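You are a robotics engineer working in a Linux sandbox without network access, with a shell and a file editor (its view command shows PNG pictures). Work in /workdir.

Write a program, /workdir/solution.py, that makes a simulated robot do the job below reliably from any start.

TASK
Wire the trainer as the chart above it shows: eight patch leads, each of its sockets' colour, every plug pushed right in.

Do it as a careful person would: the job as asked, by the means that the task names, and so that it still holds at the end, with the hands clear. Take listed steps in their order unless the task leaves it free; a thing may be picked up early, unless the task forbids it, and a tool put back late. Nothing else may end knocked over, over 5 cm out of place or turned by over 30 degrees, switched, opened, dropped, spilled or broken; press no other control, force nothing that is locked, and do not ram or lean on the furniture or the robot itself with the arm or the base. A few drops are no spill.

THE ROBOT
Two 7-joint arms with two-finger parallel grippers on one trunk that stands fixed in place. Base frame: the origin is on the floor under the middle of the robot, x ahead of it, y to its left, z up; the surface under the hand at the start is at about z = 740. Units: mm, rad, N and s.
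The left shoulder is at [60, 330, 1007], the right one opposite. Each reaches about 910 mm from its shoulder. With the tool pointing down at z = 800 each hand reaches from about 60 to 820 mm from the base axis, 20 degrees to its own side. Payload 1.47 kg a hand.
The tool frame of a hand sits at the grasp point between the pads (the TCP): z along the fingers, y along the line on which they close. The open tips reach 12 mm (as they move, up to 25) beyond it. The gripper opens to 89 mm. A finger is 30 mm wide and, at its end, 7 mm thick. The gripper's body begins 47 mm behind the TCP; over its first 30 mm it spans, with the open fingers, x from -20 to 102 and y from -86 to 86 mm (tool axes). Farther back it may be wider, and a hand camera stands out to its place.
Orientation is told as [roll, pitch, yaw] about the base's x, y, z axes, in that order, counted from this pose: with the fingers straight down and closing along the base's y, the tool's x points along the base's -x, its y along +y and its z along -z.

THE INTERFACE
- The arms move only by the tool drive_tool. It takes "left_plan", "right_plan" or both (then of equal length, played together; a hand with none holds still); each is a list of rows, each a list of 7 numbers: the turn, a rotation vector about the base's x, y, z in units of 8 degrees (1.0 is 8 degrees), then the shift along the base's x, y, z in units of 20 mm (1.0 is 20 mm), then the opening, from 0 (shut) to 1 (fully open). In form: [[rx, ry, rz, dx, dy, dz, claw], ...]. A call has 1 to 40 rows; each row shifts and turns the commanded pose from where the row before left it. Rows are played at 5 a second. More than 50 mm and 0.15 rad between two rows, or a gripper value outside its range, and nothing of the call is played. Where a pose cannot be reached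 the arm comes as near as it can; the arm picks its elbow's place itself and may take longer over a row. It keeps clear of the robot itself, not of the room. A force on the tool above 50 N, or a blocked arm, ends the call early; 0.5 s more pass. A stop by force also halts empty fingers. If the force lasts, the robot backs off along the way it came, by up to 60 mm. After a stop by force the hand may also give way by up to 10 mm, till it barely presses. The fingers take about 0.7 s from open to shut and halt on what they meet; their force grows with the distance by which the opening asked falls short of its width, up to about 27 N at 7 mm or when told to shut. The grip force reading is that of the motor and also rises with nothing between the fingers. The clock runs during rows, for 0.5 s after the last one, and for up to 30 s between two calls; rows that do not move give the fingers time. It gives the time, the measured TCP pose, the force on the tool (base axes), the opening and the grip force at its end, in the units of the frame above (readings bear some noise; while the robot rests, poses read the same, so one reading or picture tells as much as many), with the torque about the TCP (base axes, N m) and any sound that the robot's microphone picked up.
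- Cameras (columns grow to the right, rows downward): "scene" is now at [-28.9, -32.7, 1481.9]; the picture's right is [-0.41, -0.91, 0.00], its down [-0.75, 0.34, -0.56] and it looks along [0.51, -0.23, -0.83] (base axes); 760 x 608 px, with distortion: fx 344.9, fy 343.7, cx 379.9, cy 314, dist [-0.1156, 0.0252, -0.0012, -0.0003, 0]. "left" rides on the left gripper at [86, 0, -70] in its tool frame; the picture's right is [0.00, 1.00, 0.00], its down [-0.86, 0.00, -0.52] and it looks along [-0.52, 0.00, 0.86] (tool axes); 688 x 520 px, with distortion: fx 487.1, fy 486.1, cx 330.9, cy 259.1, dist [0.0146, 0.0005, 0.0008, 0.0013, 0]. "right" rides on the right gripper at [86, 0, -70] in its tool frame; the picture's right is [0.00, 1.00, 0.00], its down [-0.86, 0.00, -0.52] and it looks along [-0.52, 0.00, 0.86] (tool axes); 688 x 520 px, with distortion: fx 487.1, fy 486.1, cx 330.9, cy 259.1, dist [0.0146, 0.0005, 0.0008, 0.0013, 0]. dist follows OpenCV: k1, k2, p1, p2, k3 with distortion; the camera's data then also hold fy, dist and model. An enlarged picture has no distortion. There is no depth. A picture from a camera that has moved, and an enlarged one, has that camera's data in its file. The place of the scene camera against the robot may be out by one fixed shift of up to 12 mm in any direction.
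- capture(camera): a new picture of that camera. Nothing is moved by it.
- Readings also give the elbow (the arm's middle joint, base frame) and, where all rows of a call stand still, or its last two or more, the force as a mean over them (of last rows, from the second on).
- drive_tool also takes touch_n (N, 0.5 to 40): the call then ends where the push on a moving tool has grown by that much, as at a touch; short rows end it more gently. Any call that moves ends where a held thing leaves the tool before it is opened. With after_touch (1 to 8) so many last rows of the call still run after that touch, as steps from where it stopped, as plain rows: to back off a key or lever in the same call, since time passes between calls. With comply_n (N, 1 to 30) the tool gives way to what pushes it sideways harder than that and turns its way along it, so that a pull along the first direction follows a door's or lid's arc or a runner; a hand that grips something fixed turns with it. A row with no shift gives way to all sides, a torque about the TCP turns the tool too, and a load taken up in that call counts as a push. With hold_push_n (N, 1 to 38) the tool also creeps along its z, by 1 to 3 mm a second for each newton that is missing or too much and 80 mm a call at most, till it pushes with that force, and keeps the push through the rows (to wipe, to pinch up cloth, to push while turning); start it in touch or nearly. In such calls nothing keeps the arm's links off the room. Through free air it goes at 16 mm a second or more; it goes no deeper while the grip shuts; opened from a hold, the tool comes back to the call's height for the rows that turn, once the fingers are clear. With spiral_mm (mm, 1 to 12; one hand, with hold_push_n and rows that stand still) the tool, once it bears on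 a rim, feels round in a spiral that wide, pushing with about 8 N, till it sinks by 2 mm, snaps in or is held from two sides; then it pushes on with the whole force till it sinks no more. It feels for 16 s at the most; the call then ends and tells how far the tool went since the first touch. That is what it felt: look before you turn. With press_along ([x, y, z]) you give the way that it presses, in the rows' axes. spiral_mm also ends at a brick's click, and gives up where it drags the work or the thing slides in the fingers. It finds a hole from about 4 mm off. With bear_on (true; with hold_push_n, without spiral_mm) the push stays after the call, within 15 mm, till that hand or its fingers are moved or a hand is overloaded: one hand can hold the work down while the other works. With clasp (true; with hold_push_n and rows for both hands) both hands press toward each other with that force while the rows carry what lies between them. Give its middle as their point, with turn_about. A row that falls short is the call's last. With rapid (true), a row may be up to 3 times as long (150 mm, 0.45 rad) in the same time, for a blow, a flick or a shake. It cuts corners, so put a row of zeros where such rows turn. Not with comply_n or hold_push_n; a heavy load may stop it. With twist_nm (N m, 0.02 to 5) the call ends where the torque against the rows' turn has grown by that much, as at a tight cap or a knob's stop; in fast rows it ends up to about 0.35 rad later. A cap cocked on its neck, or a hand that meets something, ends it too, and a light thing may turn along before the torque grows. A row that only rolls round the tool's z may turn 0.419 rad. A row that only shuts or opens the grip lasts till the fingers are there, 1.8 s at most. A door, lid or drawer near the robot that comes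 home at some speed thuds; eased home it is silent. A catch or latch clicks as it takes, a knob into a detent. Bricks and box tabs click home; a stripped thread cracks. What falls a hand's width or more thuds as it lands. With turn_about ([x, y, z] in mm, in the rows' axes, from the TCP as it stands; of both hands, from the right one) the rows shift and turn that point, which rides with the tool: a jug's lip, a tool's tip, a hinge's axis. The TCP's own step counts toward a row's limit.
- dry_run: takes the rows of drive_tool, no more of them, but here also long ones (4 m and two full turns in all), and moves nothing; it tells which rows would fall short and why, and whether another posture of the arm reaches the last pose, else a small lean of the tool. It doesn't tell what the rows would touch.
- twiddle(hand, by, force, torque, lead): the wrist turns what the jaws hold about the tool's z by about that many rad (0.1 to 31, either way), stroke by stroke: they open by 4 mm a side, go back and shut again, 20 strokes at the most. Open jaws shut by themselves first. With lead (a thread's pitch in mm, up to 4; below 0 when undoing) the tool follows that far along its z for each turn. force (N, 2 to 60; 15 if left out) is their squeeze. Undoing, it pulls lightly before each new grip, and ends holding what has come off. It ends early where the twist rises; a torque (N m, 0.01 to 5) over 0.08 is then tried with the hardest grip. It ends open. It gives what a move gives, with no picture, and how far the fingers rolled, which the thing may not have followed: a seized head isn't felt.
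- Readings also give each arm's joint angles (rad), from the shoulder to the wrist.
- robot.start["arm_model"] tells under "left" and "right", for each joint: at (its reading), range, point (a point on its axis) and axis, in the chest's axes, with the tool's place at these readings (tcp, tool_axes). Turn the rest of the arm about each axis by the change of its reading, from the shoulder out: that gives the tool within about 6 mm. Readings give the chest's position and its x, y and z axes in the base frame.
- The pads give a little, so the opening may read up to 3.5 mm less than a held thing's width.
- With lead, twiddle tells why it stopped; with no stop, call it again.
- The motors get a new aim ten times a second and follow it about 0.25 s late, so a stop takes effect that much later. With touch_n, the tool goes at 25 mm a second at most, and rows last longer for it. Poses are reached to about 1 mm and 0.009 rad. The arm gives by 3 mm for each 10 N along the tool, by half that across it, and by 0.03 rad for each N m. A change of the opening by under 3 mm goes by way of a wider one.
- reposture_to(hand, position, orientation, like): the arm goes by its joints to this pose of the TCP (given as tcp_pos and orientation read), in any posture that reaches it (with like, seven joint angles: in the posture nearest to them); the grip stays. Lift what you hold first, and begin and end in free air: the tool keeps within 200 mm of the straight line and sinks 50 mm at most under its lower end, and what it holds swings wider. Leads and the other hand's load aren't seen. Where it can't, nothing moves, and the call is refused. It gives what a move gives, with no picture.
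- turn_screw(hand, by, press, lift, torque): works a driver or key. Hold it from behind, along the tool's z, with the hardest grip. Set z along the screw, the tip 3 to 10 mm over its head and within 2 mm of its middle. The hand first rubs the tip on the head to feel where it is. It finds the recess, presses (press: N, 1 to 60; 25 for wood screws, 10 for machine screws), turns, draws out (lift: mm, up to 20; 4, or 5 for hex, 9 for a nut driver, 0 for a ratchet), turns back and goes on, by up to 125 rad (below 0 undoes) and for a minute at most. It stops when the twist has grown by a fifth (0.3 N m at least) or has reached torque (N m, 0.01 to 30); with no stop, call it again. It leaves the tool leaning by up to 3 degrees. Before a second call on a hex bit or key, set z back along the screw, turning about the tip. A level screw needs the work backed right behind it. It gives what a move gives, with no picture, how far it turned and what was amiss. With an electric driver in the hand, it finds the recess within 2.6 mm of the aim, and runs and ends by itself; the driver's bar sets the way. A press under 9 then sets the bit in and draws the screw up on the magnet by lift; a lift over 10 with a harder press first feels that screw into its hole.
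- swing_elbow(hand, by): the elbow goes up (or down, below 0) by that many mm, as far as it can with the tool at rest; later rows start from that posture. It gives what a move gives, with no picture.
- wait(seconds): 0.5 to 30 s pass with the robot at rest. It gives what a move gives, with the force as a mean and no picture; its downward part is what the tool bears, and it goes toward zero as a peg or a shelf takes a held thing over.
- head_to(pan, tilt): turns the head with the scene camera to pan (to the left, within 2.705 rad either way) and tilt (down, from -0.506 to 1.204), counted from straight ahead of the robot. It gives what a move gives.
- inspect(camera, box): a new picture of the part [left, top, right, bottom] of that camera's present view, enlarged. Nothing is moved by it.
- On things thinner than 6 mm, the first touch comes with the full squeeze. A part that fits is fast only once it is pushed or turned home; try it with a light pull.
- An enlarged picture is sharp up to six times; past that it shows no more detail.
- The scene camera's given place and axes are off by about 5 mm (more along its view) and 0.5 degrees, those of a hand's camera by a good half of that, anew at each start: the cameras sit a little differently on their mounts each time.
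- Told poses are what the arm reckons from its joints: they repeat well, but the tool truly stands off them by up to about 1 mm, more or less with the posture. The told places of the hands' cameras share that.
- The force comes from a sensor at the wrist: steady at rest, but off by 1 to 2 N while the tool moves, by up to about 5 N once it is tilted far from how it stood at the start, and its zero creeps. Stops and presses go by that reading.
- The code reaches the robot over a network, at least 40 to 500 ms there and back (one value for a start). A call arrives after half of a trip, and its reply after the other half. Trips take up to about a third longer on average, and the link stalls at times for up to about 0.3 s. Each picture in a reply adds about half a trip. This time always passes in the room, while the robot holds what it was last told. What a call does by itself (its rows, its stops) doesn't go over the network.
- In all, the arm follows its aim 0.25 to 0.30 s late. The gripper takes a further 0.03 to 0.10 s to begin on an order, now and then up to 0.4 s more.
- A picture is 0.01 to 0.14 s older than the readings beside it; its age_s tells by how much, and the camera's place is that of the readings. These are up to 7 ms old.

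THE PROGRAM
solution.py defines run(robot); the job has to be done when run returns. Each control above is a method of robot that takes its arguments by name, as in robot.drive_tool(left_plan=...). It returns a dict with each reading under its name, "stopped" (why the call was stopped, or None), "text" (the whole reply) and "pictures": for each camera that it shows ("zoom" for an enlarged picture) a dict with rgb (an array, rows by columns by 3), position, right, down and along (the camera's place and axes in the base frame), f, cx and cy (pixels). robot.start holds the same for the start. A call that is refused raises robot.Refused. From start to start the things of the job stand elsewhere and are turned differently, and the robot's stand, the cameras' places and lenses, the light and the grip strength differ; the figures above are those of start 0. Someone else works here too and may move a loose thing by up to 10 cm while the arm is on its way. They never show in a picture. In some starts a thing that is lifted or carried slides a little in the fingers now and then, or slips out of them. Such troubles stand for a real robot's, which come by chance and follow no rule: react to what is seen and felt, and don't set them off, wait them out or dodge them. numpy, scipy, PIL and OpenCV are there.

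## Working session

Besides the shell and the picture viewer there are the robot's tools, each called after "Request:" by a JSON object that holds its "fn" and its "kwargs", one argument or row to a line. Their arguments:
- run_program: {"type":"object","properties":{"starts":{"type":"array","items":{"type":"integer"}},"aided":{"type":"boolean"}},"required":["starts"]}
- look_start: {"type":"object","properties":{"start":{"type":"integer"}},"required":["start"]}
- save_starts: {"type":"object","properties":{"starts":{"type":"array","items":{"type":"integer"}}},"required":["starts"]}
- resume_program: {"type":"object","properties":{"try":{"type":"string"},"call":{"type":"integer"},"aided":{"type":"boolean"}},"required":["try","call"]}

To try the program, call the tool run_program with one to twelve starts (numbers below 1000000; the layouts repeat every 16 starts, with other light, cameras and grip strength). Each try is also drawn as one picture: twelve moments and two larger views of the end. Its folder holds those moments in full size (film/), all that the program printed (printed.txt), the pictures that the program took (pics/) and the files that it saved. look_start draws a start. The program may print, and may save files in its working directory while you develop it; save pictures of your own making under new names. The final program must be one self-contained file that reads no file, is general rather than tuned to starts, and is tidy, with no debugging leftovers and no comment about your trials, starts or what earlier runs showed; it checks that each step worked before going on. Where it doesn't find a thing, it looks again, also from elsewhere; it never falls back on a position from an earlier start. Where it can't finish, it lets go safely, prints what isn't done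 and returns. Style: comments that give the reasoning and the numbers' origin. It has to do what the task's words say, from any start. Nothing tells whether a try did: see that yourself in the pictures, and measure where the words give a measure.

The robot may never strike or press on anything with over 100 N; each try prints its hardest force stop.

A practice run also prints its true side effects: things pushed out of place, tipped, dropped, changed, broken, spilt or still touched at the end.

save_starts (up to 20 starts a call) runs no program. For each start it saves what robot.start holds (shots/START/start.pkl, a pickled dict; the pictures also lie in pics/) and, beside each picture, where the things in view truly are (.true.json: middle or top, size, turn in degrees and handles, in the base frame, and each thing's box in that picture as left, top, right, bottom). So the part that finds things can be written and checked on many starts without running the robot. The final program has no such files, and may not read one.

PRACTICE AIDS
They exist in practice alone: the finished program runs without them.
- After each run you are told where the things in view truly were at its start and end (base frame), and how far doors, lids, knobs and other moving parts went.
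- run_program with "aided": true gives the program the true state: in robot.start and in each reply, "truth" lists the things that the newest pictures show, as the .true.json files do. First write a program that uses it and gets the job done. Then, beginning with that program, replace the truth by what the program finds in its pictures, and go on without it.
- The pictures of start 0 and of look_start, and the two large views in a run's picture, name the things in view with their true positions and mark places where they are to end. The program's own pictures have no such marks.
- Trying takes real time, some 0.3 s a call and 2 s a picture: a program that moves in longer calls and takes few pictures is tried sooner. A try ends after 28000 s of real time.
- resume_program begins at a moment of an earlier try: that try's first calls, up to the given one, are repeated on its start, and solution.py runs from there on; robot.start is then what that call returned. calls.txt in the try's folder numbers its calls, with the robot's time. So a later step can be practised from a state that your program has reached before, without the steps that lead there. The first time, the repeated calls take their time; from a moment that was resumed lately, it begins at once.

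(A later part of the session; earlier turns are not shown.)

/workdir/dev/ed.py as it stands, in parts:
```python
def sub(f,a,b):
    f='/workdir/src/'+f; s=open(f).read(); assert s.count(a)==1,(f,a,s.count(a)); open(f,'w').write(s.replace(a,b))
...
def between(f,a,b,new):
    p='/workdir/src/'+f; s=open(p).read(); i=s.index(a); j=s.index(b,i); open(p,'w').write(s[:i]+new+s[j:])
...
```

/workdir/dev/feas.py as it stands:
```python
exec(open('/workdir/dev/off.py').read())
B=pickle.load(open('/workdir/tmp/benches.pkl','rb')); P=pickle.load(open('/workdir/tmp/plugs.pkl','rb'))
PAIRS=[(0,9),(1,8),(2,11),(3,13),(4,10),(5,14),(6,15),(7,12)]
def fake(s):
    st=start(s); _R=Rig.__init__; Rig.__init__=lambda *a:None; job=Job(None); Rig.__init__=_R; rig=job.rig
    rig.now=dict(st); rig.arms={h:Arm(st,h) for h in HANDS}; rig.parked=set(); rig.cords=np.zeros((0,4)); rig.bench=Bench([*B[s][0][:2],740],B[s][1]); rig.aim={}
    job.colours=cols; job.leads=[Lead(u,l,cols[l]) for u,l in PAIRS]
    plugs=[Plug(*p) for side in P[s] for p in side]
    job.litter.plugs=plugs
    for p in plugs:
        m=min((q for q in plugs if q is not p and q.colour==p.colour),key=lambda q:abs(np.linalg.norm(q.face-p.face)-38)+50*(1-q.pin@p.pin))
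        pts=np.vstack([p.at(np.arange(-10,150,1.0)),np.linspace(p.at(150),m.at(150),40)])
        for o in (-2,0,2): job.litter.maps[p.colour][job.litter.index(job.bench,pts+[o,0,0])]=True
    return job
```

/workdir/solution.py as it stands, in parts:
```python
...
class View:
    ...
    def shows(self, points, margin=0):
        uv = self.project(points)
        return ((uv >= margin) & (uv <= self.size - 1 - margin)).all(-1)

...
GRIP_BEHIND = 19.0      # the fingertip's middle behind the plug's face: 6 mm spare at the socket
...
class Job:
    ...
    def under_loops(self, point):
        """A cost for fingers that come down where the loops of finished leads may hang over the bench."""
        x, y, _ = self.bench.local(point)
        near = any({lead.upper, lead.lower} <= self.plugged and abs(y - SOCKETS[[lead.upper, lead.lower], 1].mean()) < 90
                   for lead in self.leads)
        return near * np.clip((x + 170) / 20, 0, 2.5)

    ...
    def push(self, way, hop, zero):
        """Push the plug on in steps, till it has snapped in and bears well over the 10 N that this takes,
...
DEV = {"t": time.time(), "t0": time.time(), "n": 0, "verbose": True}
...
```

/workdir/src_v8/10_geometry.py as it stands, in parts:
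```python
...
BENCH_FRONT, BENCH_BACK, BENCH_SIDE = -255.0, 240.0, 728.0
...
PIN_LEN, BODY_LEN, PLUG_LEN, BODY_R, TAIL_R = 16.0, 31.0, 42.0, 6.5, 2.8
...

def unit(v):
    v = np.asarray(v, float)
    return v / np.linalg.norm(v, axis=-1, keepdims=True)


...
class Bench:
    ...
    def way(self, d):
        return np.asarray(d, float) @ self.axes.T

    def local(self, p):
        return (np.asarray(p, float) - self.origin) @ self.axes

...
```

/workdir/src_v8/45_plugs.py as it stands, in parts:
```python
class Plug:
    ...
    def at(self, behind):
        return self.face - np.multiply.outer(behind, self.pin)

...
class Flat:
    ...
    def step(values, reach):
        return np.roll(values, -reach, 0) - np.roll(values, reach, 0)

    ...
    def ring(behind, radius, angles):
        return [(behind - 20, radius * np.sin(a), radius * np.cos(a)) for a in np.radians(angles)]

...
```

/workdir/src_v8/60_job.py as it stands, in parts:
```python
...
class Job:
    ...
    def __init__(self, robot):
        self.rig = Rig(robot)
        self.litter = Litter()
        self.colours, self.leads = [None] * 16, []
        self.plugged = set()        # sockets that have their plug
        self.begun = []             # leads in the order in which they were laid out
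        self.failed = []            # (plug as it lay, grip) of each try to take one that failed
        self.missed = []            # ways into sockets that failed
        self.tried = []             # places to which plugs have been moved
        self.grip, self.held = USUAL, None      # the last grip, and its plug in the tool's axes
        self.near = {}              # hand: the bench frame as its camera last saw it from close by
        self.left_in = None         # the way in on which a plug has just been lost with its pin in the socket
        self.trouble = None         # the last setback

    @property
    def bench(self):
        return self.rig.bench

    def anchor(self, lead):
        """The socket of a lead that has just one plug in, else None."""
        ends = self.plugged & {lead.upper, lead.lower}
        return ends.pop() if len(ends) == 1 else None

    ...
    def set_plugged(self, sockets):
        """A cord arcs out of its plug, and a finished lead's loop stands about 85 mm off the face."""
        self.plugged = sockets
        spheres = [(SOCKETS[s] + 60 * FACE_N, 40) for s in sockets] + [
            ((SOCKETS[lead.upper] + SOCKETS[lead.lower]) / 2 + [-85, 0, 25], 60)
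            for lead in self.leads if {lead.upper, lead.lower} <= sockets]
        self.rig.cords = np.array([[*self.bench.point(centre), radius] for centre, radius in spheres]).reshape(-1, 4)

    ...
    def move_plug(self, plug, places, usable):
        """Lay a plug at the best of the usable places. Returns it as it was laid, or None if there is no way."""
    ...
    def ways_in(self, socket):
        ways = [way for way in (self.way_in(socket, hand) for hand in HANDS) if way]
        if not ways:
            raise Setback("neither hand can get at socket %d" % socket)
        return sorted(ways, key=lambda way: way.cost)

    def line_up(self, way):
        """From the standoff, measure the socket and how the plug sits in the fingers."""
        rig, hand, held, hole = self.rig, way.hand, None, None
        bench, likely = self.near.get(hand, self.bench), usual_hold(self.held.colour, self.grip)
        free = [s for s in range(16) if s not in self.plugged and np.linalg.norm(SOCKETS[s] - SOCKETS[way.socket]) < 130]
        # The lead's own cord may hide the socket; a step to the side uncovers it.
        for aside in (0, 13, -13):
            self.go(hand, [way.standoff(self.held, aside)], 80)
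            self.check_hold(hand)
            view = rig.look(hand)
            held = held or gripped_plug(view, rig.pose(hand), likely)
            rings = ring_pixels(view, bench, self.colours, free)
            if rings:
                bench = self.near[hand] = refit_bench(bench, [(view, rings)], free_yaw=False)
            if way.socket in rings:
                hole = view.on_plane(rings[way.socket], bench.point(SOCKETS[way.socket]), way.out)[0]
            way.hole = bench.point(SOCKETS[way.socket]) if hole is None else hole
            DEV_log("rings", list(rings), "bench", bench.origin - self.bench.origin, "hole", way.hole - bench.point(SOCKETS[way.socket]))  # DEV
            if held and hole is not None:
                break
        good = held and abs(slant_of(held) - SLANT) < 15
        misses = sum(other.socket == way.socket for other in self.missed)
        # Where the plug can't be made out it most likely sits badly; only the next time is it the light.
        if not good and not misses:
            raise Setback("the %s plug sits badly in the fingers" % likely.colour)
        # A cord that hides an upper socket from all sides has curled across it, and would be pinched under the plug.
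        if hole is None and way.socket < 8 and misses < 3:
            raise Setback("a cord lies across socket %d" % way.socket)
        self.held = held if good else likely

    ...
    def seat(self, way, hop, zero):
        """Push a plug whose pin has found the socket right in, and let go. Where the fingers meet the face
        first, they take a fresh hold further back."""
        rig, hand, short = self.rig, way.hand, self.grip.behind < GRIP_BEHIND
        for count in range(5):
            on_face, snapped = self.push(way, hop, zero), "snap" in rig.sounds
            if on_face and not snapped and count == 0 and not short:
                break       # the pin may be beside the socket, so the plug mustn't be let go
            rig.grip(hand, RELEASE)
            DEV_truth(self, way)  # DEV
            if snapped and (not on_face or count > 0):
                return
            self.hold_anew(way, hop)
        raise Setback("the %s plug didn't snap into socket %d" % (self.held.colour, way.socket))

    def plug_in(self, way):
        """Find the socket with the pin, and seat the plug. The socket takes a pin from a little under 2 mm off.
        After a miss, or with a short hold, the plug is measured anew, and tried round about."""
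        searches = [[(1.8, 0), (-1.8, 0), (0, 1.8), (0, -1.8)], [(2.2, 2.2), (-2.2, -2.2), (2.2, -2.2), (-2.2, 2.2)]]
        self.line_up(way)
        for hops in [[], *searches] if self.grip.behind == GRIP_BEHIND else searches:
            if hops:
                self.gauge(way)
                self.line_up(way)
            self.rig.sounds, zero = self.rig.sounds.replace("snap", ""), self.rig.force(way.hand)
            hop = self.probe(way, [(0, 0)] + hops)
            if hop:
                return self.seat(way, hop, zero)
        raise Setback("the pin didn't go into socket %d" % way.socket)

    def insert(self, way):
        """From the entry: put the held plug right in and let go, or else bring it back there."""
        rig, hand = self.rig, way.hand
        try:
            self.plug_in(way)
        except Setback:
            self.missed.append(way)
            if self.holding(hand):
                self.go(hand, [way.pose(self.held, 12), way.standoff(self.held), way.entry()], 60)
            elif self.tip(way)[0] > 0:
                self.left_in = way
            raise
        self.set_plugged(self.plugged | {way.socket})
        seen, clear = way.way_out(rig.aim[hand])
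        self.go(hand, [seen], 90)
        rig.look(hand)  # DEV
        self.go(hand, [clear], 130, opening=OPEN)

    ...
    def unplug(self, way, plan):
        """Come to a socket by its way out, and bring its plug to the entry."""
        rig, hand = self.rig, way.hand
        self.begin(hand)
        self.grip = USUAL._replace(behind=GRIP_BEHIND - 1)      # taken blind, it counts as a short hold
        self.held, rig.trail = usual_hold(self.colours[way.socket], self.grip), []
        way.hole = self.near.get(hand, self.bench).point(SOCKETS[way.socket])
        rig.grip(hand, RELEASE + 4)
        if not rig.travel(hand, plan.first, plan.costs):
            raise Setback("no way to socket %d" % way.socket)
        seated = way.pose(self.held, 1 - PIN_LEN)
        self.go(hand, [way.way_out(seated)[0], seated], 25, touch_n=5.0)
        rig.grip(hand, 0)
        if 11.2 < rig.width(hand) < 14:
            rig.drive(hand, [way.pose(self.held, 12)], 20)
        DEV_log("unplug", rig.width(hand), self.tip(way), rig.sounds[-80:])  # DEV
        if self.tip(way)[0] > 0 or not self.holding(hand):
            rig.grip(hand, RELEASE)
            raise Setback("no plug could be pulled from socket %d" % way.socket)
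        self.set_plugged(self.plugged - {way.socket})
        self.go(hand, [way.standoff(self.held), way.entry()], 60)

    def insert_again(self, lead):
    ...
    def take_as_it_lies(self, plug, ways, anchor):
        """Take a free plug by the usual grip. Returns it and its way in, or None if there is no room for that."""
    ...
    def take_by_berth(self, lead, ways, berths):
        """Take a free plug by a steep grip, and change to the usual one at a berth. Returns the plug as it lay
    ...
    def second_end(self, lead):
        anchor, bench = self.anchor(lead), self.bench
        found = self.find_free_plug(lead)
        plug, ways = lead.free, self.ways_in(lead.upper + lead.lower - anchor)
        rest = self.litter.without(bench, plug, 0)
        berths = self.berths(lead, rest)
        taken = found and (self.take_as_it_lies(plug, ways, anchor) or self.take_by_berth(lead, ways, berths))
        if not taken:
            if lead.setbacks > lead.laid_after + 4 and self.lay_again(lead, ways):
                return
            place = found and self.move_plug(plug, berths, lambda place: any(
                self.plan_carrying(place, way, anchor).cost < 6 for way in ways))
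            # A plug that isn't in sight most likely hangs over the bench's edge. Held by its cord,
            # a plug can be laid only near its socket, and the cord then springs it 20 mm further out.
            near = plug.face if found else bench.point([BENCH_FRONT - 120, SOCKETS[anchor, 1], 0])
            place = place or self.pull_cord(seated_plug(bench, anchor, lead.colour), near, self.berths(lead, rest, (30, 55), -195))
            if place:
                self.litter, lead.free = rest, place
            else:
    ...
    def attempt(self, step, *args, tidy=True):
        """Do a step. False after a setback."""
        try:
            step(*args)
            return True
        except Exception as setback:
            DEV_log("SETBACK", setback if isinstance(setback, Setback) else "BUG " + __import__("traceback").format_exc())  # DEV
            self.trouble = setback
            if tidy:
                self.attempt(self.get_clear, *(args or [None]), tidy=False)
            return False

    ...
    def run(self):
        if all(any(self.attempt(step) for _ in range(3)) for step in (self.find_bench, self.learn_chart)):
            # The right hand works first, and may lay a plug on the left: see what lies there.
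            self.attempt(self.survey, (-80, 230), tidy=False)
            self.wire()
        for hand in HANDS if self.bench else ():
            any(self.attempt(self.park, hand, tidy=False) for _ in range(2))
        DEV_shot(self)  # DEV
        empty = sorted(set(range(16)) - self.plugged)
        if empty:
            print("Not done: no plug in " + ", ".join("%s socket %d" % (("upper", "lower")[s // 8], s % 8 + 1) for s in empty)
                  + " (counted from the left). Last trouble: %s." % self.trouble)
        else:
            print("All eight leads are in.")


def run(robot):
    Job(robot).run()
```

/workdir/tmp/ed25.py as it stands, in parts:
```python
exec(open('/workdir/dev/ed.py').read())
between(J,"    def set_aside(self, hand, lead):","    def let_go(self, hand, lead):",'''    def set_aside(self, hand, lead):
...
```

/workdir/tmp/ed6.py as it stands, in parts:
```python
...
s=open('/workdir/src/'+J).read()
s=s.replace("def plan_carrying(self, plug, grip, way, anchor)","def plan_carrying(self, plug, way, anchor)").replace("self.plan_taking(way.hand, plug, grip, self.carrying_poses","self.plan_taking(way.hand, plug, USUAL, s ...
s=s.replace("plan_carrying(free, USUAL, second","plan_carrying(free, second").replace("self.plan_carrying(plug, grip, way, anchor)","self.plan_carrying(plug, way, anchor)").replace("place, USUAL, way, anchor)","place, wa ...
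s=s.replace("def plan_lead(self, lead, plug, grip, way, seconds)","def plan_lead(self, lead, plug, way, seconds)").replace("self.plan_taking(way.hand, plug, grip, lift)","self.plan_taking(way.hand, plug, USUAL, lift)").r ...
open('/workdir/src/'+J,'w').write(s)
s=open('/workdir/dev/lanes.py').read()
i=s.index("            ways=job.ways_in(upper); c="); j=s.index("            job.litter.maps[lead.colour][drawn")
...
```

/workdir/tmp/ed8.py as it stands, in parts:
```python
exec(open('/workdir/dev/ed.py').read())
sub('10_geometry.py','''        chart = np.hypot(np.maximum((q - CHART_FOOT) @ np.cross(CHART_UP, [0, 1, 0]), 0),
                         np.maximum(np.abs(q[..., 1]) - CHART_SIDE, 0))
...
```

```bash
cd /workdir; cat > tmp/e30.py <<'EOF'
exec(open('/workdir/dev/ed.py').read())
sub(J,'''        taken = found and (self.take_as_it_lies(plug, ways, anchor) or self.take_by_berth(lead, ways, berths))
''','''        lying = found and bench.local(plug.at(BODY_LEN / 2))[0] > BENCH_FRONT      # else it hangs over the edge
        taken = lying and (self.take_as_it_lies(plug, ways, anchor) or self.take_by_berth(lead, ways, berths))
''')
sub(J,'''            place = found and self.move_plug(plug, berths, lambda place: any(''','''            place = lying and self.move_plug(plug, berths, lambda place: any(''')
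sub(J,'''        """Do a step. False after a setback."""''','''        """Do a step. False after a setback, or any other error: the hands must get clear either way."""''')
sub(J,'''            self.trouble = setback
''','''            self.report("Setback: %s" % setback)
''')
sub(J,'''        self.trouble = None         # the last setback
''','')
sub(J,'''    def anchor(self, lead):''','''    def report(self, news):
        print("%4.0f s  %s." % (self.rig.now["clock"], news))

    def anchor(self, lead):''')
sub(J,'''        self.set_plugged(self.plugged | {way.socket})
''','''        self.set_plugged(self.plugged | {way.socket})
        self.report("The %s has its plug" % socket_name(way.socket))
''')
sub(J,'''        self.set_plugged(self.plugged - {way.socket})
''','''        self.set_plugged(self.plugged - {way.socket})
        self.report("The plug is drawn from the %s again" % socket_name(way.socket))
''')
between(J,'''        if empty:
''','''def run(robot):''','''        self.report("Not done: no plug in the " + ", ".join(map(socket_name, empty)) if empty else "All eight leads are in")


''')
sub(J,'''"neither hand can get at socket %d" % socket''','''"neither hand can get at the %s" % socket_name(socket)''')
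sub(J,'''"a cord lies across socket %d" % way.socket''','''"a cord lies across the %s" % socket_name(way.socket)''')
sub(J,'''"the %s plug didn't snap into socket %d" % (self.held.colour, way.socket)''','''"the plug didn't snap into the %s" % socket_name(way.socket)''')
sub(J,'''"the pin didn't go into socket %d" % way.socket''','''"the pin didn't go into the %s" % socket_name(way.socket)''')
sub(J,'''"no way to socket %d" % way.socket''','''"no way to the %s" % socket_name(way.socket)''')
sub(J,'''"no plug could be pulled from socket %d" % way.socket''','''"no plug could be pulled from the %s" % socket_name(way.socket)''')
sub('10_geometry.py','''def unit(v):''','''def socket_name(socket):
    return "%s row's socket %d" % (("upper", "lower")[socket // 8], socket % 8 + 1)


def unit(v):''')
EOF
cat dev/ed.py; python tmp/e30.py; tail -22 src/60_job.py; ls src; head -30 src/00* 2>/dev/null; grep -nE '#|"""' src/40_trainer.py src/45_plugs.py | cut -d: -f3- | cut -c1-170
```

```text
def sub(f,a,b):
    f='/workdir/src/'+f; s=open(f).read(); assert s.count(a)==1,(f,a,s.count(a)); open(f,'w').write(s.replace(a,b))
J='60_job.py'
def between(f,a,b,new):
    p='/workdir/src/'+f; s=open(p).read(); i=s.index(a); j=s.index(b,i); open(p,'w').write(s[:i]+new+s[j:])
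P='55_plans.py'; R='50_rig.py'
            while self.left_in and lead.setbacks < PATIENCE:
                lead.setbacks += not self.attempt(self.insert_again, lead)
            self.left_in = None
            DEV_shot(self)  # DEV
            # A plug that is pulled out pops.
            if "pop" in self.rig.sounds or not self.next_lead():
                self.attempt(self.check_sockets)

    def run(self):
        if all(any(self.attempt(step) for _ in range(3)) for step in (self.find_bench, self.learn_chart)):
            # The right hand works first, and may lay a plug on the left: see what lies there.
            self.attempt(self.survey, (-80, 230), tidy=False)
            self.wire()
        for hand in HANDS if self.bench else ():
            any(self.attempt(self.park, hand, tidy=False) for _ in range(2))
        DEV_shot(self)  # DEV
        empty = sorted(set(range(16)) - self.plugged)
        self.report("Not done: no plug in the " + ", ".join(map(socket_name, empty)) if empty else "All eight leads are in")


def run(robot):
    Job(robot).run()
10_geometry.py
20_arm.py
30_camera.py
40_trainer.py
45_plugs.py
50_rig.py
55_plans.py
60_job.py
    """Pixel centres of the filled round patches of any lead colour."""
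    """The bench frame from the grid of sockets in a wide picture, or None."""
    # Every blob is tried as every socket, at each turn of the trainer.
        # With an end column unseen the grid could as well lie one pitch further on.
    """The colour of each socket's ring, None where it is hidden."""
    """A square of the trainer's face, seen straight on: rows go up the slope, columns to the left."""
    """Where a socket's ring lies on the face as this picture shows it (bench frame), or None.
    A lead or a finger may cover up to about a third of its rim."""
    # The rim, where the colour falls to half, is sampled all round and a circle is fitted to it.
    """{socket: pixel} for the rings that a hand camera's picture shows clearly."""
    """The bench frame that best fits [(view, {socket: pixel})], held lightly to the old one."""
    """The (upper socket, lower socket) pairs that the chart joins, none if it can't be read.
    a straight line in its colour. It is read in its own plane, at 1 mm a pixel."""
        # Lines fill under half of a 17 mm disc, even where they cross. The key's bars pass for
        # dots, but they come below the sixteen real ones.
    """A plug: its colour, the middle of its body's front face and the way its pin points."""
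        self.outline = outline      # share of its outline that the picture showed clearly
        self.around = None          # maps of the cords and the other plugs that lie beside it
        """Whether two sightings are of the same plug. Neighbours lie at least 13 mm apart."""
        """The plug swung round on the bench, about a point of its axis."""
        """Points on the rims of body and cone; the plug's outline is their hull."""
    """The share of a plug's body that has one of these colours in a picture. Its front half is left
    out, since a socket's ring would show there."""
    """Fit the outline of the plug place(x) to its colour's edges. x is held to its first value
    within `spread`; `reaches` (mm) is how far edges are sought in each round. Returns x and the plug."""
    scale = view.K[0, 0] / ((plug.at(15) - view.eye) @ view.axes[:, 2])      # pixels to the mm
        # Only stretches with the colour inside and none outside count: the cord, or another
        # plug of the same colour, spoils the rest.
            # The last unknown widens the outline all round, as blur does to a patch of colour.
    """The pixels covered by convex solids, each given by its corners."""
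    """Where a picture doesn't show the bench top: trainer, plugs in it, chart and own fingers."""
    """A picture laid out flat on a plane at some height over the bench, in squares of 1 mm."""
        """Score a pattern at these cells, for each of the ANGLES. Its parts are (points, weight), with
        points given as mm behind the cell and mm to the side."""
    """The plugs that lie on the bench in a picture."""
    # A plug seen from above, from the middle of its body: body and cone, and round about it.
    # What differs between its two ends tells which way it points.
        thick = cv2.blur(flat, (7, 7)) > 0.7        # a cord alone is too thin for this
        # One that hangs over the edge may look much like one that lies beyond it.
    """Straight stretches of cord with room for a finger on each side, the nearest to a point first.
    Each is given as a plug whose face is the stretch's middle."""
    # The loops of finished leads hang over the bench up to 70 mm from the trainer.
    """Two maps in squares of 1 mm, with a lying plug's face in the middle: of everything that the
    picture shows of leads beside it, and of what among that stands as high as a plug."""
    # Even two cords side by side are under 7 mm wide. Pins have no colour, and are added.
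    """For each of the other plugs, how badly the picture fits with a cord from this plug's tail to theirs
    to get on to another cord where two cross."""
    for length in np.arange(4, 1.15 * CORD_LEN, 4):     # a raised cord looks longer
    """Whether a cord runs out of a picture over the camera, where it may hook on. That is across the middle
    of the picture's edge on the gripper's side, and within 60 mm, where a cord looks 25 pixels wide."""
    """How a plug sits in the fingers (tool axes), or None if it can't be made out. `likely` gives
    body, and the end of the tail, which is lighter than the cone below it."""
    # The plug is seldom more than 3 mm off its usual place; an edge further off is more often a shadow.
    # Now and then the pads hold it askew, turned about their hold 27 mm behind its face.
    # Taking off the broad change leaves the sharp one, without the shading of the cone.
    DEV["grip"] = front, asides[rims[peaks[0]].argmax()], rear, rim[peaks[0]]  # DEV
    DEV_log("gripped", "front %.1f (%.0f) rear %.1f (%.3f) aside %.1f" % (front, rim[peaks[0]], rear, end.max(), aside))  # DEV
    """A lying plug that is between the fingers or near them, about where `likely` is. None if it can't be
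    is scored by the colour at points just inside its outline, less that at points just outside."""
    tries = np.array(list(itertools.product(range(-40, 31, 2), range(-10, 11), range(-24, 25, 6))))      # ahead, aside, degrees
    DEV["score"] = score.max(), (ahead, aside, degrees)  # DEV
    DEV_log("at hand %.1f %.1f %.0f score %.2f" % (ahead, aside, degrees, score.max()))  # DEV
```

```bash
cd /workdir; cat > src/00_head.py <<'EOF'
"""Wire a PLC trainer with eight patch leads, as the chart above it shows.

The trainer is found by its grid of sockets and the chart is read by its lines. Each lead is lifted by one
plug, which goes into the lower socket, while the other is laid on the bench; from there that one is later
taken to the upper socket. A plug counts as in when it has snapped and bears a push. Every step is checked
by picture, force or the fingers' opening; after a setback the hands get clear and look again.
Lengths are in mm and forces in N. A pose is a position and a matrix whose columns are the tool's axes."""

EOF
cat > final.sh <<'EOF'
#!/bin/bash
cd /workdir; cat src/*.py | grep -v '# DEV' | python -c "import sys; print(sys.stdin.read().rstrip())" > solution.py; python dev/undef.py; grep -c DEV solution.py; wc -l solution.py
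EOF
chmod +x final.sh; cat tmp/mock.py; ./final.sh; grep -nE "open\(|pickle|import " solution.py; awk 'length>140' solution.py | wc -l
```

```text
exec(open('/workdir/dev/feas.py').read())
import traceback
DEV["file"]="/workdir/tmp/mock.log"; open(DEV["file"],"w")
class Robot:
    class Refused(Exception): pass
    def __init__(s,job): s.job=job; s.extra=0; s.force=np.zeros(3); s.miss=0; s.inside=False
    def reply(s,hand,pose,q,text="",stopped=None,w=None):
        r={hand+"_tcp_pos":pose[0],hand+"_orientation":Rotation.from_matrix(pose[1]@TOOL_DOWN).as_euler("xyz"),hand+"_joint angles":q,hand+"_ft_force":s.force,"text":text,"stopped":stopped}
        if w is not None: r[hand+"_grip_width"]=w
        return r
    def reposture_to(s,hand,position,orientation,like): return s.reply(hand,s.job.rig.arms[hand].pose(like),np.array(like))
    def drive_tool(s,touch_n=None,**k):
        (name,rows),=k.items(); hand=name[:-5]; rig=s.job.rig; p,a=rig.aim[hand]; q=rig.joints(hand); text=""; stop=None; s.force=np.zeros(3); b=s.job.bench
        for r in rows:
            p=p+20*np.array(r[3:6]); a=Rotation.from_rotvec(np.array(r[:3])*8,degrees=True).as_matrix()@a
            q=rig.arms[hand].solve((p,a),q[None],8)[0][0]
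        tip=b.local(p+a@usual_hold(None).at(-PIN_LEN-s.extra)); d=tip-SOCKETS; depth=-d[0]@FACE_N; lat=np.linalg.norm(d+depth*FACE_N,axis=1).min()
        if rows[-1][6]==0 and 0<depth<40 and lat<12:
            limit=16.5 if lat<2.3 and s.miss<=0 else 0
            if touch_n: s.miss-=1
            if depth>10.5 and limit: text="heard: snap"
            if depth>limit:
                p=p+(depth-limit)*b.way(FACE_N); s.force=3*(depth-limit)*b.way(FACE_N)*(not touch_n); stop="touch" if touch_n else None
        return s.reply(hand,(p,a),q,text,stop,12.1 if rows[-1][6]==0 else rows[-1][6]*FULL_OPEN)
class V:
    def on_plane(s,px,point,n): return [point]
Rig.look=lambda s,h:V(); DEV_shot=lambda j:None; DEV_err=lambda *a:None
gripped_plug=lambda v,p,l:l; ring_pixels=lambda v,b,c,f:{k:0 for k in f}; refit_bench=lambda b,*a,**k:b; plug_at_hand=lambda v,l:l; cord_overhead=lambda v:False
Job.look_closely=lambda s,h,p:p; Job.check_sockets=lambda s:None
Job.survey=lambda s,*a,**k:(None,s.litter.plugs); Job.find_free_plug=lambda s,l:True
Job.find_bench=Job.learn_chart=lambda s:None
job=fake(int(sys.argv[1]))
if len(sys.argv)>2: exec(open(sys.argv[2]).read())
rig=job.rig; rig.robot=Robot(job); rig.robot.start=dict(rig.now); rig.claw={h:1.0 for h in HANDS}; rig.aim={h:rig.pose(h) for h in HANDS}; rig.sounds=""; rig.rng=np.random.default_rng(2); rig.trail=[]
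rig.robot.miss=3; DEV.update(drop=None,again=3,slip=int(os.environ.get("SLIP",11)))
job.run()
unused ['__init__']
0
2498 solution.py
9:import copy
10:import itertools
11:from collections import namedtuple
13:import numpy as np
14:import cv2
15:from scipy import ndimage
16:from scipy.optimize import least_squares, linear_sum_assignment
17:from scipy.spatial.transform import Rotation
3
```

```bash
cd /workdir; awk 'length>140 {print FILENAME": "FNR": "$0}' src/*.py | grep -v '# DEV'; head -20 dev/feas.py | cut -c1-200; cd tmp; (timeout 200 python mock.py 4 | tail -30); grep -E "BUG|Error" mock.log
```

```text
src/45_plugs.py: 297:     outside = ring(0, 8, (-60, 0, 60)) + ring(15, 8, (-90, 90)) + ring(31, 7.2, (-140, -120, 120, 140)) + ring(38, 5, (-130, -110, 110, 130))
src/60_job.py: 208:                                     + (twist > 90) + 2 * askew(grip) + abs(behind - GRIP_BEHIND) / 25 + self.under_loops(plug.at(behind)), grip))
src/60_job.py: 792:         spots = [(x + dx, (y + dy) * side) for x, y in ((-40, 290), (130, 330), (-150, 330), (-130, 0), (30, 520), (-110, -230), (100, -330))]
exec(open('/workdir/dev/off.py').read())
B=pickle.load(open('/workdir/tmp/benches.pkl','rb')); P=pickle.load(open('/workdir/tmp/plugs.pkl','rb'))
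PAIRS=[(0,9),(1,8),(2,11),(3,13),(4,10),(5,14),(6,15),(7,12)]
def fake(s):
    st=start(s); _R=Rig.__init__; Rig.__init__=lambda *a:None; job=Job(None); Rig.__init__=_R; rig=job.rig
    rig.now=dict(st); rig.arms={h:Arm(st,h) for h in HANDS}; rig.parked=set(); rig.cords=np.zeros((0,4)); rig.bench=Bench([*B[s][0][:2],740],B[s][1]); rig.aim={}
    job.colours=cols; job.leads=[Lead(u,l,cols[l]) for u,l in PAIRS]
    plugs=[Plug(*p) for side in P[s] for p in side]
    job.litter.plugs=plugs
    for p in plugs:
        m=min((q for q in plugs if q is not p and q.colour==p.colour),key=lambda q:abs(np.linalg.norm(q.face-p.face)-38)+50*(1-q.pin@p.pin))
        pts=np.vstack([p.at(np.arange(-10,150,1.0)),np.linspace(p.at(150),m.at(150),40)])
        for o in (-2,0,2): job.litter.maps[p.colour][job.litter.index(job.bench,pts+[o,0,0])]=True
    return job
   0 s  The lower row's socket 4 has its plug.
   0 s  The lower row's socket 5 has its plug.
   0 s  The lower row's socket 6 has its plug.
   0 s  The upper row's socket 4 has its plug.
   0 s  The lower row's socket 7 has its plug.
   0 s  The upper row's socket 6 has its plug.
   0 s  The lower row's socket 8 has its plug.
   0 s  The upper row's socket 7 has its plug.
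   0 s  The upper row's socket 8 has its plug.
   0 s  The lower row's socket 3 has its plug.
   0 s  The upper row's socket 5 has its plug.
   0 s  The upper row's socket 3 has its plug.
   0 s  The lower row's socket 2 has its plug.
   0 s  The lower row's socket 1 has its plug.
   0 s  The upper row's socket 2 has its plug.
   0 s  The upper row's socket 1 has its plug.
   0 s  All eight leads are in.
```

```bash
cd /workdir; cat > tmp/e31.py <<'EOF'
exec(open('/workdir/dev/ed.py').read())
sub('45_plugs.py','''    outside = ring(0, 8, (-60, 0, 60)) + ring(15, 8, (-90, 90)) + ring(31, 7.2, (-140, -120, 120, 140)) + ring(38, 5, (-130, -110, 110, 130))''',
'''    outside = (ring(0, 8, (-60, 0, 60)) + ring(15, 8, (-90, 90))
               + ring(31, 7.2, (-140, -120, 120, 140)) + ring(38, 5, (-130, -110, 110, 130)))''')
sub(J,''' + abs(behind - GRIP_BEHIND) / 25 + self.under_loops(plug.at(behind)), grip))''',''' + abs(behind - GRIP_BEHIND) / 25
                                    + self.under_loops(plug.at(behind)), grip))''')
sub(J,'''        spots = [(x + dx, (y + dy) * side) for x, y in ((-40, 290)''','''        spots = [(x + dx, (y + dy) * side)
                 for x, y in ((-40, 290)''')
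EOF
python tmp/e31.py; ./final.sh; python -c "import solution"; rm -rf __pycache__; rm -rf src_v9; cp -r src src_v9; cp solution.py tmp/final_v9.py
```

```text
unused ['__init__']
0
2501 solution.py
```

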